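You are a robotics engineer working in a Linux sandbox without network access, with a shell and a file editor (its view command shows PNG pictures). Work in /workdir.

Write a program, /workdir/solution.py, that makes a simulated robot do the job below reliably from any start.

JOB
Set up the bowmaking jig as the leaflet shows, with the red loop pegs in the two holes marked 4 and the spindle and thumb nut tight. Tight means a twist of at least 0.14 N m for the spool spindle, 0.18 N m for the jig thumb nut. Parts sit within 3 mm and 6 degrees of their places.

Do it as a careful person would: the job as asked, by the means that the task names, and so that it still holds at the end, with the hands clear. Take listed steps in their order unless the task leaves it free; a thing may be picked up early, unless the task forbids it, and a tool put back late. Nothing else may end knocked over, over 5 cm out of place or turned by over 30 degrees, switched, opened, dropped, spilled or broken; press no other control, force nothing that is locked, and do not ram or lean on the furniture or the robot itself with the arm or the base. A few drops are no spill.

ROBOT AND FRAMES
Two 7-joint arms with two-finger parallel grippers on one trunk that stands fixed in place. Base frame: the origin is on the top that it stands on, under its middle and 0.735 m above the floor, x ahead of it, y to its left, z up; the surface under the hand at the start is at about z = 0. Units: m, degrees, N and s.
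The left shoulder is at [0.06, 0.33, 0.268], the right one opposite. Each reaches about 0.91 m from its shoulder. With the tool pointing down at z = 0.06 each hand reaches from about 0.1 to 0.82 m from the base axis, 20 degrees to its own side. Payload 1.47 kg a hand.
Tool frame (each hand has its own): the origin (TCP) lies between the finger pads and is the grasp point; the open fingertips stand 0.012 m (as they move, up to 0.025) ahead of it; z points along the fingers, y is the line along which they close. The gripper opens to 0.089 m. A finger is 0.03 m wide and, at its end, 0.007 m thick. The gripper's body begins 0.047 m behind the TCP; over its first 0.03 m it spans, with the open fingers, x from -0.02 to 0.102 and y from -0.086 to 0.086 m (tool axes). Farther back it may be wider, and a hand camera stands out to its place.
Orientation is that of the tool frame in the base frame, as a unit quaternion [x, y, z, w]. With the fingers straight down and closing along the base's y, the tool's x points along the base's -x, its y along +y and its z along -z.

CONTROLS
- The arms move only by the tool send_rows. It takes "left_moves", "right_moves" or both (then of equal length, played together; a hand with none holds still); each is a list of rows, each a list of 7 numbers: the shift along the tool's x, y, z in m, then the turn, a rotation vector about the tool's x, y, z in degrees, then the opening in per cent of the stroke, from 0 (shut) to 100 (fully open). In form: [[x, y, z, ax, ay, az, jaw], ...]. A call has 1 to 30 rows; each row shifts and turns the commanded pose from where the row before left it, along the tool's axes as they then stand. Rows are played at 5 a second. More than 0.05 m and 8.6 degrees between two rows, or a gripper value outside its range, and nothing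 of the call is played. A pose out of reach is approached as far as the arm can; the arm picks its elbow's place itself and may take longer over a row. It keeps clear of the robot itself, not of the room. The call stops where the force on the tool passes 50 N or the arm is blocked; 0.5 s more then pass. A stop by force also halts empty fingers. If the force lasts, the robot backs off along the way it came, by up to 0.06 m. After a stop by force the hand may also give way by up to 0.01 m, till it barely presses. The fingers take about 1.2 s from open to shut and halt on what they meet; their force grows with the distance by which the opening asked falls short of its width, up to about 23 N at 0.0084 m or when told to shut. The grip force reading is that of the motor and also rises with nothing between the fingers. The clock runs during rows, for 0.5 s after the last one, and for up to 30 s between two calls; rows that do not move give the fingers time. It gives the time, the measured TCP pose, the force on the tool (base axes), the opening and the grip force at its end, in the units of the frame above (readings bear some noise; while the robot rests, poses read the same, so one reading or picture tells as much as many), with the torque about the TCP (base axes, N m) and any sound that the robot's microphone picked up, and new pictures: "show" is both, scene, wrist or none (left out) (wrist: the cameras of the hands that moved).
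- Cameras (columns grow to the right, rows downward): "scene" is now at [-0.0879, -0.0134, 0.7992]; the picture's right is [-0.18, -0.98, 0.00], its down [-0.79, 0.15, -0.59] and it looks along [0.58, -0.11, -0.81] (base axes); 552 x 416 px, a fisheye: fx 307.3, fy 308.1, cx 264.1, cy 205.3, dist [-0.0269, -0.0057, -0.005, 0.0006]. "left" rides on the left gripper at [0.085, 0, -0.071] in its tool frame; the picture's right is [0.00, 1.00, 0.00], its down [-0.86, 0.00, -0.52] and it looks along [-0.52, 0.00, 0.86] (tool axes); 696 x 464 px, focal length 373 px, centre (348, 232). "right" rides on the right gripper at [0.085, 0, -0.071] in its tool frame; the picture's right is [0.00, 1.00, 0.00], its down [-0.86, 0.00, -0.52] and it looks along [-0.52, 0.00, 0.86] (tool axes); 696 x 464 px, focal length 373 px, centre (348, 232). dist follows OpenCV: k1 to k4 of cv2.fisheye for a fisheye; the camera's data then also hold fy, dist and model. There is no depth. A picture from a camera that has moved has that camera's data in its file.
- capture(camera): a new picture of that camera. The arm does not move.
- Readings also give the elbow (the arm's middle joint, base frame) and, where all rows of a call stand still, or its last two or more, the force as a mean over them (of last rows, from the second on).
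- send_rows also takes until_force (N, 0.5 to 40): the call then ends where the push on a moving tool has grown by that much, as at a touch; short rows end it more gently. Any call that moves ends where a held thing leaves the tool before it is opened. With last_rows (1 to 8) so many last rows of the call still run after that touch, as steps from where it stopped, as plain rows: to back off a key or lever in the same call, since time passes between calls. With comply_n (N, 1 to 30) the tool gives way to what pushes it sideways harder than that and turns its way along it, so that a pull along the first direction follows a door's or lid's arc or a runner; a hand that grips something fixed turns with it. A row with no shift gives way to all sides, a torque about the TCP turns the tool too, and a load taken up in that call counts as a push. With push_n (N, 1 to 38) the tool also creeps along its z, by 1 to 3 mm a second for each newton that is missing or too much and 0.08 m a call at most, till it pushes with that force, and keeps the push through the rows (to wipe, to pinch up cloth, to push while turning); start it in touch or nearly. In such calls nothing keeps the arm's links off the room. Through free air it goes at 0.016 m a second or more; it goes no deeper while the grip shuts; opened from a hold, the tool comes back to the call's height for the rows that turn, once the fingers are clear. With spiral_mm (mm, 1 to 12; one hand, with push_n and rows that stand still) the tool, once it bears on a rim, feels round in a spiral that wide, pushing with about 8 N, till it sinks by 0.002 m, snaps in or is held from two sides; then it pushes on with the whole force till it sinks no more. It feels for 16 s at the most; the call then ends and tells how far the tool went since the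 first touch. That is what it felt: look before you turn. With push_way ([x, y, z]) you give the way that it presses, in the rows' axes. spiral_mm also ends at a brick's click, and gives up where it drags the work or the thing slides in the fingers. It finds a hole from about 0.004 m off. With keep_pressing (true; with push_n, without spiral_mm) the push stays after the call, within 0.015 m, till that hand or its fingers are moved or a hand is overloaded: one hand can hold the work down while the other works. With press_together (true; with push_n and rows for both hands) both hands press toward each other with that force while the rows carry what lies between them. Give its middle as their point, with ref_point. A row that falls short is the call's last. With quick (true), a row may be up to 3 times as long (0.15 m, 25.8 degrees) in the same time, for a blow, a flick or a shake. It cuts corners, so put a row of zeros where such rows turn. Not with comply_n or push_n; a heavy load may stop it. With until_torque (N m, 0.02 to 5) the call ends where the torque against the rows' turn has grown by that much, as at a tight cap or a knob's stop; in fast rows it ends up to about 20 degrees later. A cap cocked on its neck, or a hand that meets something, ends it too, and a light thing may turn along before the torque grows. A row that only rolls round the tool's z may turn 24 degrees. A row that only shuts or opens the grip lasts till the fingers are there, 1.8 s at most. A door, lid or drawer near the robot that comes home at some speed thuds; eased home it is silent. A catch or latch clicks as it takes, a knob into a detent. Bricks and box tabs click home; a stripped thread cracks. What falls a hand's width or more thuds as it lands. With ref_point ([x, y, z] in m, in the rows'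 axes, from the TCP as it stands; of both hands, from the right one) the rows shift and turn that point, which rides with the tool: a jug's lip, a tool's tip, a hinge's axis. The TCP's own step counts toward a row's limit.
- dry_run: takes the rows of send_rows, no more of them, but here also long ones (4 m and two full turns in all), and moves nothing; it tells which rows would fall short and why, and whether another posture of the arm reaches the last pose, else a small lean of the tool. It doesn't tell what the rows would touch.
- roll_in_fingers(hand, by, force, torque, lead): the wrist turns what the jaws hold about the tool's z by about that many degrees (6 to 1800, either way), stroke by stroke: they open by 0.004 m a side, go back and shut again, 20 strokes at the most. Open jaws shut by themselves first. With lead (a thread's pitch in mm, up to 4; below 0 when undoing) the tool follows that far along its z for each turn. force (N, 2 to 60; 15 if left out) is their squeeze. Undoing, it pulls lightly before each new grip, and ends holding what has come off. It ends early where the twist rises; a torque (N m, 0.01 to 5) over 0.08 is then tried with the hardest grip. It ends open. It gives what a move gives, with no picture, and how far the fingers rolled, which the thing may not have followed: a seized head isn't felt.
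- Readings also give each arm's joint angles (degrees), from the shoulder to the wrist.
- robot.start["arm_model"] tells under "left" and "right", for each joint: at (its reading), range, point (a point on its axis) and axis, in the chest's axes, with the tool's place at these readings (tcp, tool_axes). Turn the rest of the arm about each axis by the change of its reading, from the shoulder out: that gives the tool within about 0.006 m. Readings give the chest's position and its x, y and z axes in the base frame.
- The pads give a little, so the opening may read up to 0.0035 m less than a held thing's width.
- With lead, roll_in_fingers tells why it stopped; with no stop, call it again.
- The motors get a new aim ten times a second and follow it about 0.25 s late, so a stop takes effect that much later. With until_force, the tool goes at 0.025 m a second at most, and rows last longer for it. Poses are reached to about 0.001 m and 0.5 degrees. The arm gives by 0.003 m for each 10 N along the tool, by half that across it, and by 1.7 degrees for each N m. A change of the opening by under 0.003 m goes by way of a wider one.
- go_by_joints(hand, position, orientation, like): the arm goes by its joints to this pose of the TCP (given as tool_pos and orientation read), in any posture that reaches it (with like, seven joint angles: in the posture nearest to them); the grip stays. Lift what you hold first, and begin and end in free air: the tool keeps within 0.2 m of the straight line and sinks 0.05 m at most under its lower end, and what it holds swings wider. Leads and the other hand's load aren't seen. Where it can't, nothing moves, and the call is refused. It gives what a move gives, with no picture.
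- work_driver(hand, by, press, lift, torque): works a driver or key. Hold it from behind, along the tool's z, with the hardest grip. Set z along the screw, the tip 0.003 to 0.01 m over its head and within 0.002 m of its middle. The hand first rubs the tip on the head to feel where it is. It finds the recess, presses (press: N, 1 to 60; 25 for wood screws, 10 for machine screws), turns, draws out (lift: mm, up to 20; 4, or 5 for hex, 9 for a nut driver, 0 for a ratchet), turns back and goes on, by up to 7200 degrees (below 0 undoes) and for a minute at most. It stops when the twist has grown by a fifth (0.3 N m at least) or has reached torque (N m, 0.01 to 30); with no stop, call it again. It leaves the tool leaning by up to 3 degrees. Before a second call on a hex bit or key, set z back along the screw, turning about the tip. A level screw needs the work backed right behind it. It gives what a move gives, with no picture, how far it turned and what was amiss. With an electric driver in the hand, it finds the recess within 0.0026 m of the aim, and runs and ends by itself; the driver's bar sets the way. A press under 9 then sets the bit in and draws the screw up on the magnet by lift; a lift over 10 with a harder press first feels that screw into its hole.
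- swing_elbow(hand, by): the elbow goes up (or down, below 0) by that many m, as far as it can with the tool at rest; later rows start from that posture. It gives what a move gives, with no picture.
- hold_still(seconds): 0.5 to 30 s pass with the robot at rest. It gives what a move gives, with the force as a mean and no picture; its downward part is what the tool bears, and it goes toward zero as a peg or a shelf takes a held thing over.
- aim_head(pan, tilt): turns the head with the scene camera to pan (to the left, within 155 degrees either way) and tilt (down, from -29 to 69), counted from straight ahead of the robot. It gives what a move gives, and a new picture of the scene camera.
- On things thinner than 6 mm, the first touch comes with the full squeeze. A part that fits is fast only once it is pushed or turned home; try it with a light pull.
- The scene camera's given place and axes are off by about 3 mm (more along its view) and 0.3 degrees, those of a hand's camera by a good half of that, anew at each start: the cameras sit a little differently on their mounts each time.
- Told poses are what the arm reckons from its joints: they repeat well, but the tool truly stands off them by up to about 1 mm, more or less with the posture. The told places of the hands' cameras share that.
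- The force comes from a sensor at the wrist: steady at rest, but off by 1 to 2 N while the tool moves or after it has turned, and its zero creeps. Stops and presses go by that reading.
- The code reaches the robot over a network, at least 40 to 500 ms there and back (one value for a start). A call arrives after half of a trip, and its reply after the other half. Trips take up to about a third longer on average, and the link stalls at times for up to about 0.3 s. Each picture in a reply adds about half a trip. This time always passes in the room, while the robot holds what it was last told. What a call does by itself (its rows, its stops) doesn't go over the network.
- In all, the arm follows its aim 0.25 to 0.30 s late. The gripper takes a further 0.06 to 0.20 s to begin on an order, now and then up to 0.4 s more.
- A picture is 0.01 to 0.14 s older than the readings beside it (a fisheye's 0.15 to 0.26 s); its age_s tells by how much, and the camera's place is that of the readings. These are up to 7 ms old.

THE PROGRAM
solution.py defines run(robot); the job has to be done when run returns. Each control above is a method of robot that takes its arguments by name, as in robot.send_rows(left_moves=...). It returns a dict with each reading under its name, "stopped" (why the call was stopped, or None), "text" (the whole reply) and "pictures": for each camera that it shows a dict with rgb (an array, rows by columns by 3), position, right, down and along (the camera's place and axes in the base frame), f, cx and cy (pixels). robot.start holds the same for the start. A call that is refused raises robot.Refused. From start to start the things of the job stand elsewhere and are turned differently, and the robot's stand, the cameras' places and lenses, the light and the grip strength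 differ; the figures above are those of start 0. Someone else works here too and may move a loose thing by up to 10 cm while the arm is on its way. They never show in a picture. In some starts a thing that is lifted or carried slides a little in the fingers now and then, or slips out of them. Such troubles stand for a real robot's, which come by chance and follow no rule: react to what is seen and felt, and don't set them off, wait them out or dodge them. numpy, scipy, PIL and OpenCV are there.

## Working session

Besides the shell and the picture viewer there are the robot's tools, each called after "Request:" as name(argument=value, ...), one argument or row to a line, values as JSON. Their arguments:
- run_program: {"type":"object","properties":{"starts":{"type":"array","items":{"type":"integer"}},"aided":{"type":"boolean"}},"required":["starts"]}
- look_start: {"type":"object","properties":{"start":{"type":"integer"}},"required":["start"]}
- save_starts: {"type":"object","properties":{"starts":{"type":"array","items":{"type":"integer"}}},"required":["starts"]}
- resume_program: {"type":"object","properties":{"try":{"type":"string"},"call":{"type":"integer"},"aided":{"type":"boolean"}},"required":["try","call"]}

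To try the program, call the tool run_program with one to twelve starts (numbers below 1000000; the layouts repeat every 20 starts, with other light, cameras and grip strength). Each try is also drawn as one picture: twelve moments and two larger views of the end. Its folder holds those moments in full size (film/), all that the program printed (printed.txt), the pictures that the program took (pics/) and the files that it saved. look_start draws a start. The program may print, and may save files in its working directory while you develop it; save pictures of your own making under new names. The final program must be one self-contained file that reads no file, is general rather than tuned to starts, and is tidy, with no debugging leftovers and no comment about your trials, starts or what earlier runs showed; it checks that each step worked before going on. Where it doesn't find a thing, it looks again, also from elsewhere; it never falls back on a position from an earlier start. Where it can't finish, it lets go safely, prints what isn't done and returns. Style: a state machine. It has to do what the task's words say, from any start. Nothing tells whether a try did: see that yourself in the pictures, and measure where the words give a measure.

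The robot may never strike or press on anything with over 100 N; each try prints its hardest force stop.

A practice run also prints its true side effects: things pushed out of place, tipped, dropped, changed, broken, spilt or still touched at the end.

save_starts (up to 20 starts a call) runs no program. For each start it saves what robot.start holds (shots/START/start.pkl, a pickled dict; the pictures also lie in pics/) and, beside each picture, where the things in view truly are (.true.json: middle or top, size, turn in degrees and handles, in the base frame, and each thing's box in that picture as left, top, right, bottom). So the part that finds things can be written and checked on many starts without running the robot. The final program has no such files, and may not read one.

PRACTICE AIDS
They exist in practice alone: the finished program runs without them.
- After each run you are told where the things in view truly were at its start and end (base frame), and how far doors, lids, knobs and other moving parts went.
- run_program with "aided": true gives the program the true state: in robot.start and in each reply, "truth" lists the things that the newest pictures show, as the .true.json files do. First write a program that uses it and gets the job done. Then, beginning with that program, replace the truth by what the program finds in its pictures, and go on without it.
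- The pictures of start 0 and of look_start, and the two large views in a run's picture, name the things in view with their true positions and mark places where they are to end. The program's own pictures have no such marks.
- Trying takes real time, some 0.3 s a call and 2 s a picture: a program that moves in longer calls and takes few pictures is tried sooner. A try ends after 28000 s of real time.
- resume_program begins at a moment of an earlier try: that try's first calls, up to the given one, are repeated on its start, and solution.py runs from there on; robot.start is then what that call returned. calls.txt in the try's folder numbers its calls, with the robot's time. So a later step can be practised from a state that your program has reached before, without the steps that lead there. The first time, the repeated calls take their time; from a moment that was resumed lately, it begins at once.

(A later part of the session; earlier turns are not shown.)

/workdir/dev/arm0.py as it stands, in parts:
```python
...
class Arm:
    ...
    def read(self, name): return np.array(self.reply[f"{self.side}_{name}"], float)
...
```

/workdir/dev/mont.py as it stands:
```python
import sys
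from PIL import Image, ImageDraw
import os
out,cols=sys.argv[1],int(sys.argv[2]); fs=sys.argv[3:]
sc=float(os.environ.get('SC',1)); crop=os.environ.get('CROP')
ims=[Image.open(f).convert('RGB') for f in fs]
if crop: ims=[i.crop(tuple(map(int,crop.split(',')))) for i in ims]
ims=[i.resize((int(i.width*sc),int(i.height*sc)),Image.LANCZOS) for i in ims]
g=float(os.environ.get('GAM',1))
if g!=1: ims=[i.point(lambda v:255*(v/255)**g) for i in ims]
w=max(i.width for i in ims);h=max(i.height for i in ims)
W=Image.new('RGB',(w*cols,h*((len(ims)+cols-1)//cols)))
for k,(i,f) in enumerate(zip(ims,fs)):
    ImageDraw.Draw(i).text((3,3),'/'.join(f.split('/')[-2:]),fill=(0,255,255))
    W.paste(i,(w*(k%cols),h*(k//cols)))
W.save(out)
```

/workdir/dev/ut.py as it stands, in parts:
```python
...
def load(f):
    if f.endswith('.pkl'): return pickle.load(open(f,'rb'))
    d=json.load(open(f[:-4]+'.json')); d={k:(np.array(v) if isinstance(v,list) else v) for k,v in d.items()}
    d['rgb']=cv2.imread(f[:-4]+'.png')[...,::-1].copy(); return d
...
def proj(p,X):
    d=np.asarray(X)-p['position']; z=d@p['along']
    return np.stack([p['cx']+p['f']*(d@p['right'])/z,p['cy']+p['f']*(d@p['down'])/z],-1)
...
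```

View /tmp/m.png

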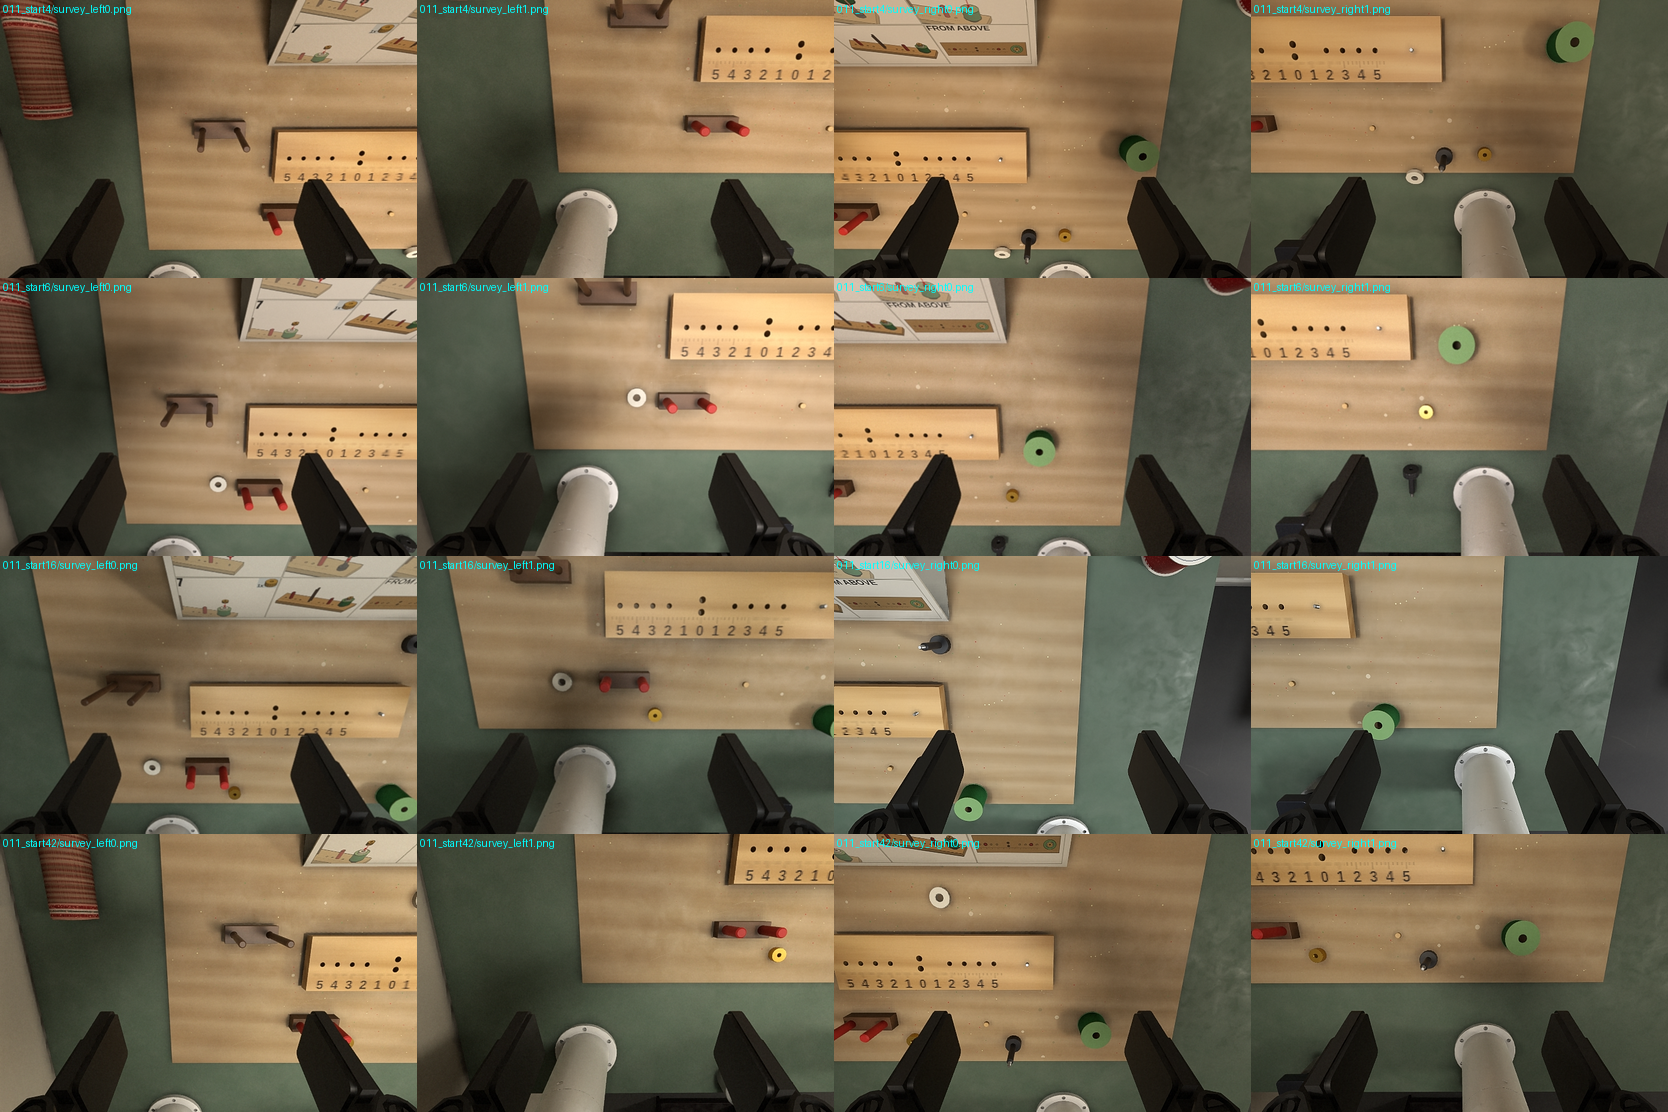

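```bash
cd /workdir; python3 - <<'E'
import pickle,glob,numpy as np,os
for r in sorted(glob.glob('runs/01[01]_start*')):
  for n,k in (('dowel0','dowel'),('peg0','peg'),('spindle','spindle'),('spool','ribbon spool'),('washer','washer'),('nut','nut')):
    out=[]
    for st in ('open','grip','held','over'):
        f=f'{r}/{n}_{st}.pkl'
        if not os.path.exists(f): continue
        p=pickle.load(open(f,'rb')); T=p['tool']
        ts=[t for t in p['truth'] if t['name'].endswith(k)]
        if not ts: out.append(st+' none'); continue
        t=min(ts,key=lambda t:np.linalg.norm(t['centre']-T[:3,3]))
        out.append(f"{st} {((t['centre']-T[:3,3])@T[:3,:3]*1000).round(0).astype(int)} t{t['tilt']}")
    if out: print(r[9:],n,' | '.join(out))
E
SC=0.6 python3 dev/mont.py /tmp/m.png 4 runs/011_start16/{dowel0_a,dowel0_b,dowel0_held,dowel0_over,peg0_a,peg0_b,peg0_held,peg0_over,spindle_b,spindle_held,spool_b,spool_held,washer_b,washer_held}.png runs/011_start68/nut_{b,held}.png
```

```text
start10 dowel0 open [ 0  0 33] t0 | grip [ 0  0 33] t0 | held [ 0  1 33] t1 | over [ 0  0 33] t0
start10 peg0 open [ 0  0 23] t0 | grip [ 0  0 22] t0 | held [ 0  0 23] t0
start10 spindle open [0 0 8] t0 | grip [0 0 8] t0 | held [ 0  0 10] t0
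start10 spool open [ 0  0 15] t0 | grip [ 0  0 15] t0 | held [-1  1 15] t0
start10 washer open [ 0  0 23] t0 | grip [ 0  0 23] t0 | held [ 0  0 23] t0
start11 dowel0 open [ 0  0 33] t0 | grip [ 0  0 33] t0 | held [ 0  0 33] t0 | over [ 0  0 33] t0
start11 peg0 open [-1 -1 23] t0 | grip [-1 -1 23] t0 | held [-1  0 23] t0
start11 spindle open [0 0 8] t0 | grip [0 0 8] t0 | held [0 0 9] t0
start11 spool open [-1  0 15] t0 | grip [-1  0 15] t0 | held [-1  0 15] t0
start11 washer open [ 0  0 22] t0 | grip [ 0  0 22] t0 | held [ 0 -1 22] t1
start16 dowel0 open [ 0 -1 33] t0 | grip [ 0  0 33] t0 | held [ 0  0 33] t1 | over [ 0  0 33] t0
start16 peg0 open [ 0  0 23] t0 | grip [ 0  0 23] t0 | held [-1  0 23] t0
start16 spindle open [0 0 8] t0 | grip [0 0 8] t0 | held [0 1 9] t0
start16 spool open [ 0  0 15] t0 | grip [ 0  1 15] t0 | held [ 0  1 14] t0
start16 washer open [ 1  0 22] t0 | grip [ 1  0 22] t0 | held [ 1  0 22] t0
start25 dowel0 open [-1 -1 33] t0 | grip [-1 -1 33] t0 | held [-2  0 33] t1 | over [-2  0 33] t0
start25 peg0 open [ 0  0 23] t0 | grip [ 0  0 23] t0 | held [ 0  0 23] t1
start25 spindle open [0 0 8] t0 | grip [ 0 -1  8] t0 | held [ 0 -1  8] t0
start25 nut open [ 0  0 22] t0 | grip [ 0 -1 22] t0 | held [ 0 -1 21] t1
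start4 dowel0 open [ 0  0 33] t0 | grip [ 0  0 34] t0 | held [-1  0 33] t0 | over [-90  30 151] t90
start4 peg0 open [ 0  0 23] t0 | grip [ 0  0 24] t0 | held [-1  0 24] t0
start4 spool open [ 0  0 15] t0 | grip [-1 -1 14] t0 | held [-1  0 15] t0
start42 dowel0 open [ 0  0 33] t0 | grip [ 0 -1 33] t0 | held [ 0  0 33] t1 | over [-1  0 33] t0
start42 peg0 open [ 0  0 24] t0 | grip [ 1  0 23] t0 | held [ 0  0 23] t0
start42 spindle open [1 0 8] t0 | grip [1 0 8] t0 | held [0 0 9] t0
start42 spool open [ 1  0 15] t0 | grip [ 1  0 15] t0 | held [ 1  1 15] t1
start42 washer open [ 0  0 22] t0 | grip [ 0  0 22] t0 | held [ 0  1 22] t1
start6 dowel0 open [ 0  0 33] t0 | grip [ 0  0 33] t0 | held [ 0  0 34] t0 | over [ 1  1 33] t0
start6 peg0 open [ 0  0 23] t0 | grip [ 0 -1 22] t0 | held [ 0  0 23] t0
start6 spool open [ 1  0 15] t0 | grip [ 1  0 15] t0 | held [ 1  0 15] t0
start6 nut open [ 0  0 21] t0 | grip [ 0 -1 22] t0 | held [ 0 -1 22] t0
start68 dowel0 open [ 0  0 32] t0 | grip [ 0 -1 32] t0 | held [ 0 -1 33] t0 | over [ 1  1 32] t0
start68 peg0 open [ 0  0 23] t0 | grip [ 0 -1 23] t0 | held [-1 -1 23] t0
start68 spindle open [0 0 8] t0 | grip [0 0 8] t0 | held [ 0 -1  8] t0
start68 spool open [ 0  0 15] t0 | grip [ 0  0 15] t0 | held [ 0  0 15] t0
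start68 nut open [ 0  1 21] t0 | grip [ 0  0 21] t0 | held [ 1 -1 22] t0Traceback (most recent call last):
  File "/workdir/dev/mont.py", line 6, in <module>
    ims=[Image.open(f).convert('RGB') for f in fs]
         ~~~~~~~~~~^^^
    fp = builtins.open(filename, "rb")
FileNotFoundError: [Errno 2] No such file or directory: 'runs/011_start16/peg0_over.png'
```

View /tmp/m.png

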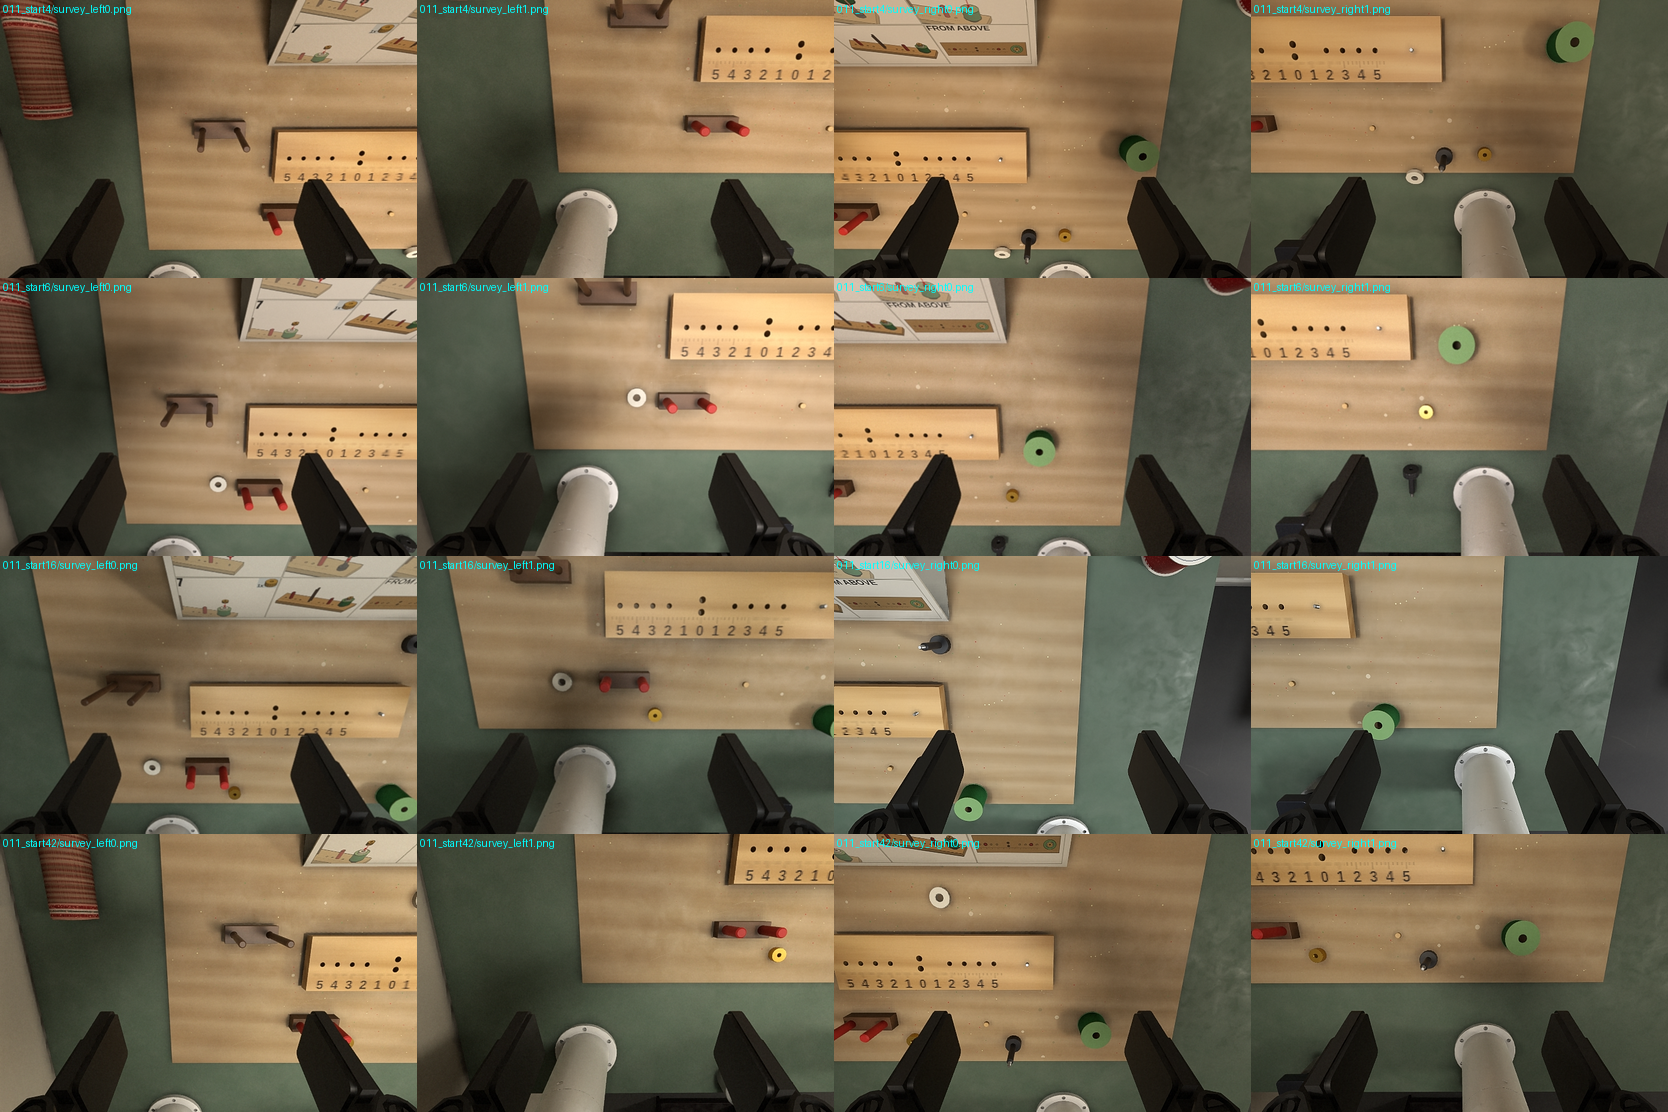

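```bash
cd /workdir; SC=0.6 python3 dev/mont.py /tmp/m.png 4 runs/011_start16/{dowel0_a,dowel0_b,dowel0_held,dowel0_over,peg0_a,peg0_b,peg0_held,cal_left1,spindle_b,spindle_held,spool_b,spool_held,washer_b,washer_held}.png runs/011_start68/nut_{b,held}.png
```

```text
(no output)
```

View /tmp/m.png

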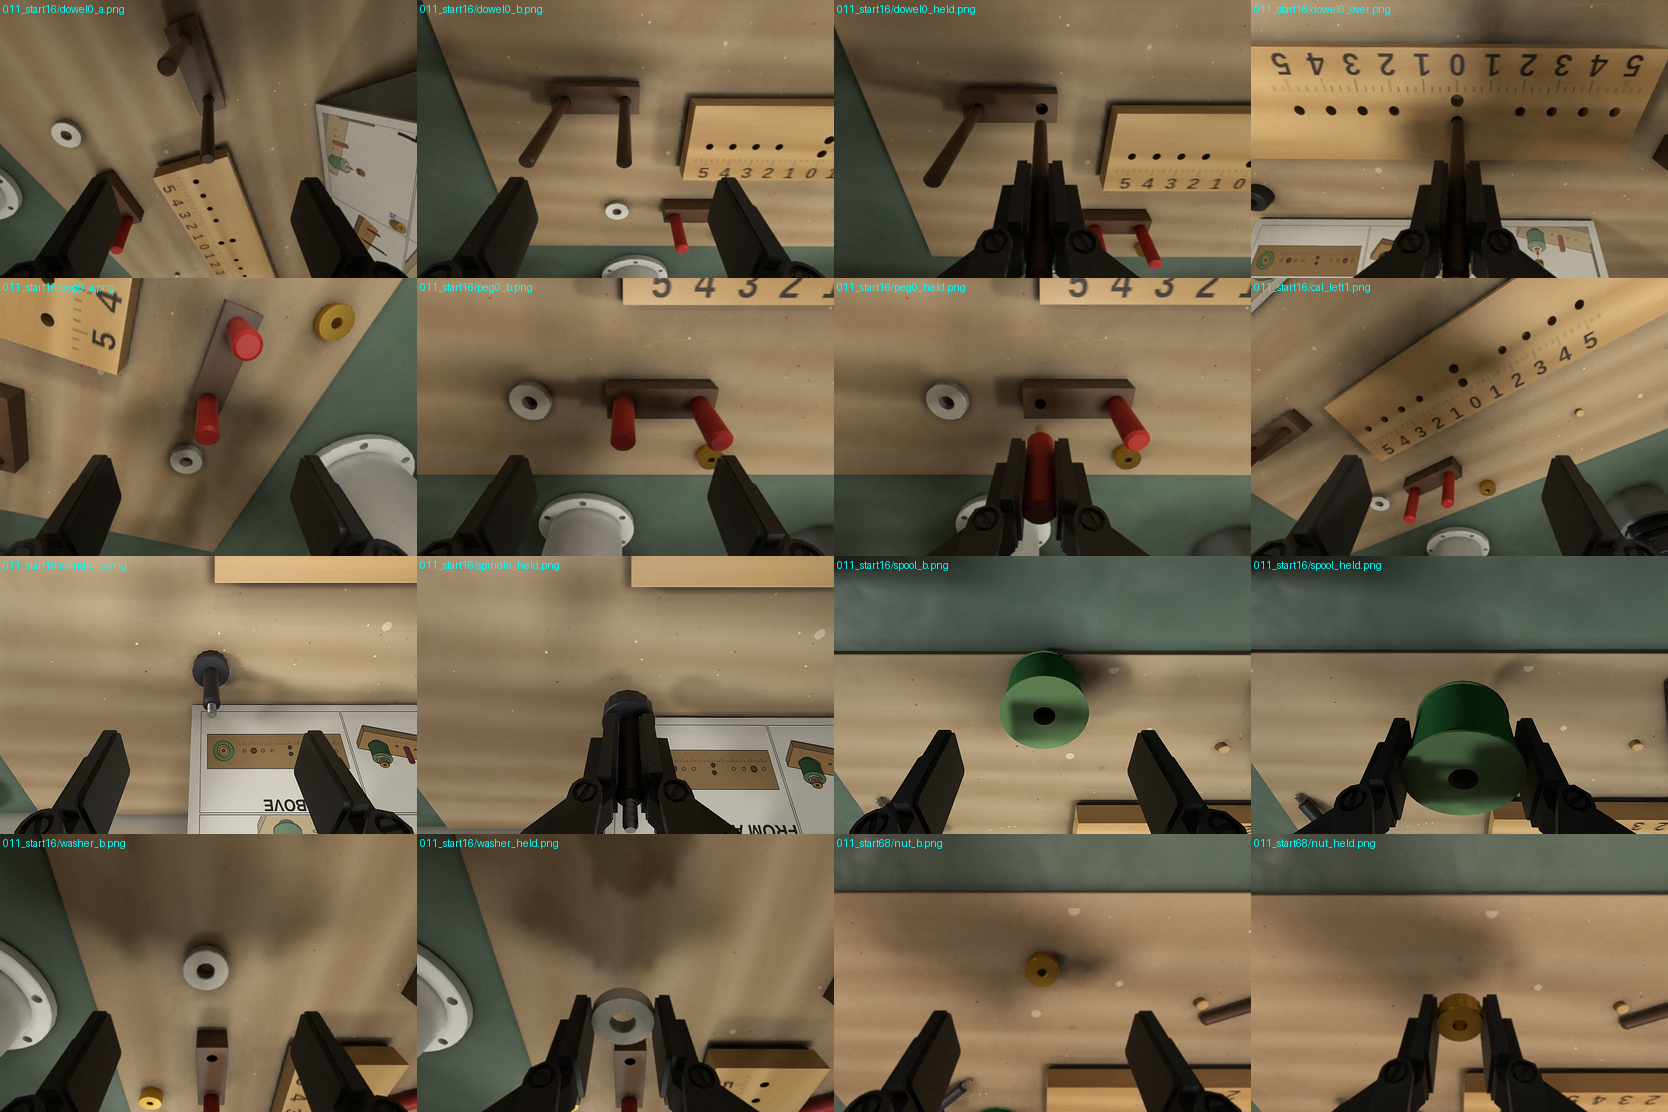

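```bash
cd /workdir; ls runs/011_start6 | grep -v pkl | tr '\n' ' '; SC=0.6 python3 dev/mont.py /tmp/m.png 4 runs/011_start4/dowel0_lie{0,1}.png runs/011_start6/dowel0_lie{0,1}.png runs/011_start6/peg0_lie{0,1}.png runs/011_start68/{spindle_lie0,spindle_lie1,nut_lie0,nut_lie1,washer_a,washer_b}.png runs/011_start11/nut_{a,b}.png runs/011_start25/spool_{a,b}.png
```

```text
cal_left0.png cal_left1.png cal_left2.png cal_right0.png cal_right1.png cal_right2.png calls.txt dowel0_a.png dowel0_b.png dowel0_fell.png dowel0_fellscene.png dowel0_grip.png dowel0_held.png dowel0_lie0.png dowel0_lie1.png dowel0_open.png dowel0_over.png film film.png log.pk nut_a.png nut_b.png nut_grip.png nut_held.png nut_open.png peg0_a.png peg0_b.png peg0_fell.png peg0_fellscene.png peg0_grip.png peg0_held.png peg0_lie0.png peg0_lie1.png peg0_open.png pics printed.txt scene.png solution.py spool_a.png spool_b.png spool_fell.png spool_fellscene.png spool_grip.png spool_held.png spool_lie0.png spool_lie1.png spool_open.png survey_left0.png survey_left1.png survey_right0.png survey_right1.png tmp.png washer_a.png washer_b.png 
```

View /tmp/m.png

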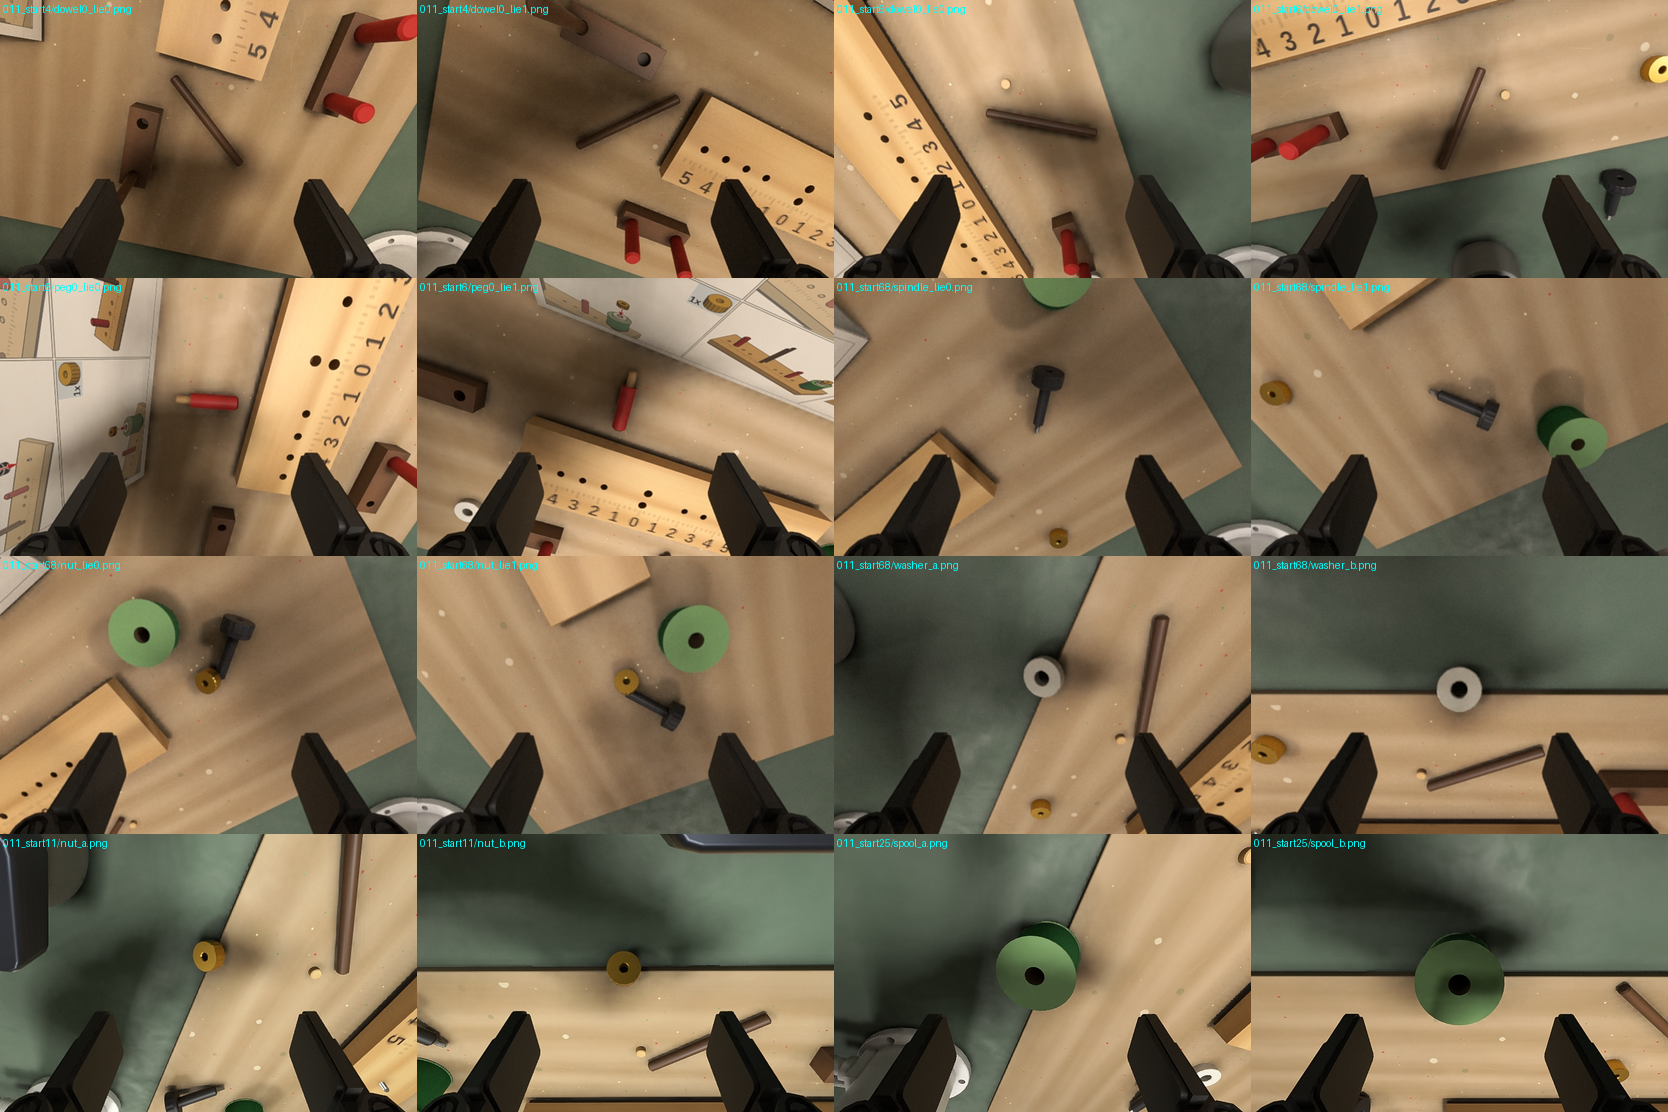

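```bash
cd /workdir; cat > /tmp/z.py <<'E'
import sys; sys.path.insert(0,'dev')
from ut import *
L=[('011_start11/nut_a','dowel',1),('011_start6/peg0_lie0','peg',1),('011_start25/spindle_lie0','spindle',1),('011_start11/spindle_lie1','spindle',1),('011_start42/spindle_a','spindle',0),('011_start42/spool_a','ribbon spool',0),('011_start42/washer_held','washer',0),('011_start6/nut_held','nut',0),('011_start11/nut_a','nut',0),('011_start42/peg0_held','peg',0),('011_start42/dowel0_over','dowel',0),('011_start42/spindle_held','spindle',0)]
ims=[]
for f,k,ly in L:
    p=load('runs/'+f+'.pkl'); ts=[t for t in p['truth'] if t['name'].endswith(k) and 'satin' not in t['name']]
    t=max(ts,key=lambda t:t['tilt']) if ly else min(ts,key=lambda t:np.linalg.norm(t['centre']-p['tool'][:3,3]))
    l,tp,r,b=t['box']; c=((l+r)/2,(tp+b)/2); s=max(r-l,b-tp)*1.1
    if f.endswith('over') or f.endswith('peg0_held'): c=(c[0],tp+25); s=90
    M=np.array([[400/s,0,200-c[0]*400/s],[0,400/s,200-c[1]*400/s]])
    im=cv2.warpAffine(p['rgb'],M,(400,400),flags=cv2.INTER_CUBIC); ims.append((255*(im/255)**0.7).astype(np.uint8))
cv2.imwrite('/tmp/m.png',np.vstack([np.hstack(ims[i:i+4]) for i in (0,4,8)])[...,::-1])
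E
python3 /tmp/z.py
```

```text
Traceback (most recent call last):
  File "/tmp/z.py", line 8, in <module>
    l,tp,r,b=t['box']; c=((l+r)/2,(tp+b)/2); s=max(r-l,b-tp)*1.1
             ~^^^^^^^
KeyError: 'box'
```

View /tmp/m.png

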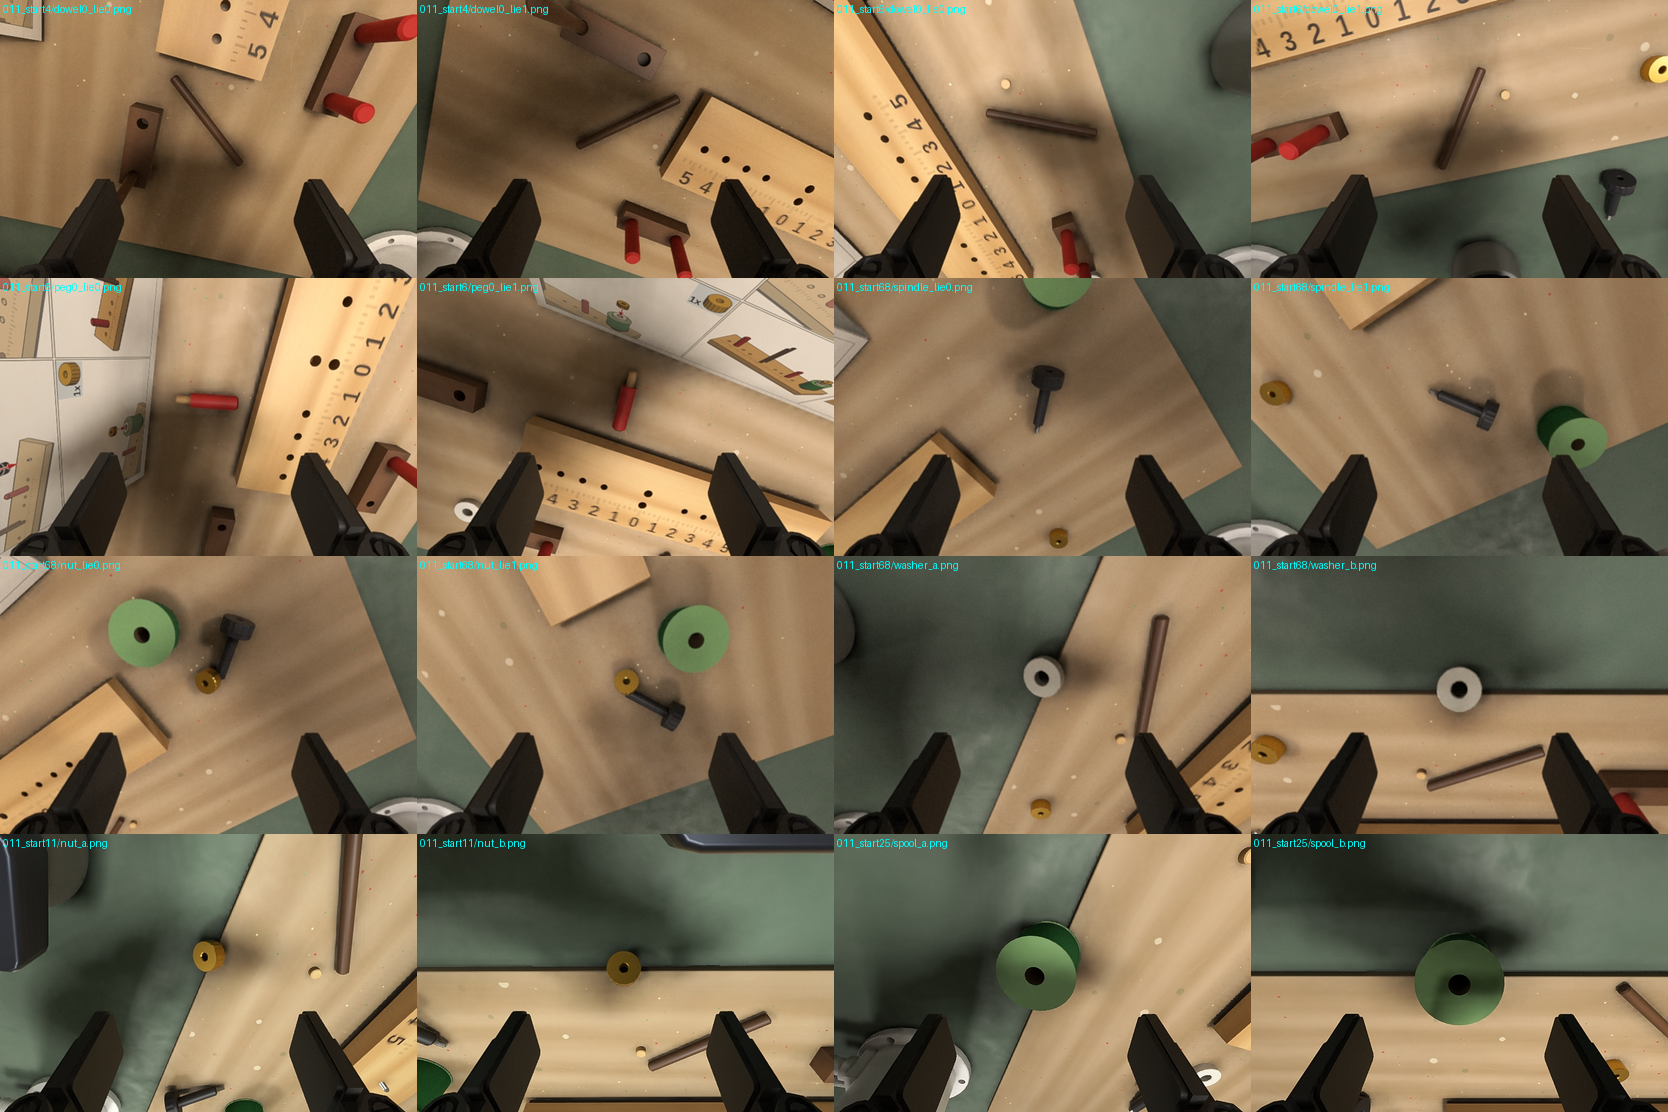

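```bash
cd /workdir; python3 - <<'E'
s=open('/tmp/z.py').read()
s=s.replace("l,tp,r,b=t['box']; c=((l+r)/2,(tp+b)/2); s=max(r-l,b-tp)*1.1","c=proj(p,t['centre']); s=1.25*max(t['size'])*p['f']/np.linalg.norm(t['centre']-p['position'])")
s=s.replace("c=(c[0],tp+25); s=90","c=proj(p,np.array(t['centre'])-[0,0,t['size'][2]/2-0.005]); s=90")
open('/tmp/z.py','w').write(s)
E
python3 /tmp/z.py && echo ok; python3 -c "
import pickle;p=pickle.load(open('runs/011_start42/washer_held.pkl','rb'));print({k:v for k,v in p.items() if k not in('rgb','truth')})"
```

```text
ok
{'position': array([ 0.4543, -0.1079,  0.1564]), 'right': array([0.0026, 1.    , 0.001 ]), 'down': array([ 0.8536, -0.0028,  0.5209]), 'along': array([ 5.209e-01, -5.000e-04, -8.536e-01]), 'f': 373.3, 'cx': 348.0, 'cy': 232.0, 'age_s': 0.029, 'tool': array([[-0.999984  ,  0.00399596,  0.00400396,  0.5393    ],
       [ 0.00400396,  0.99999   ,  0.00199198, -0.1089    ],
       [-0.00399596,  0.00200798, -0.99999   ,  0.086     ],
       [ 0.        ,  0.        ,  0.        ,  1.        ]]), 'width': 0.0337, 'side': 'right'}
```

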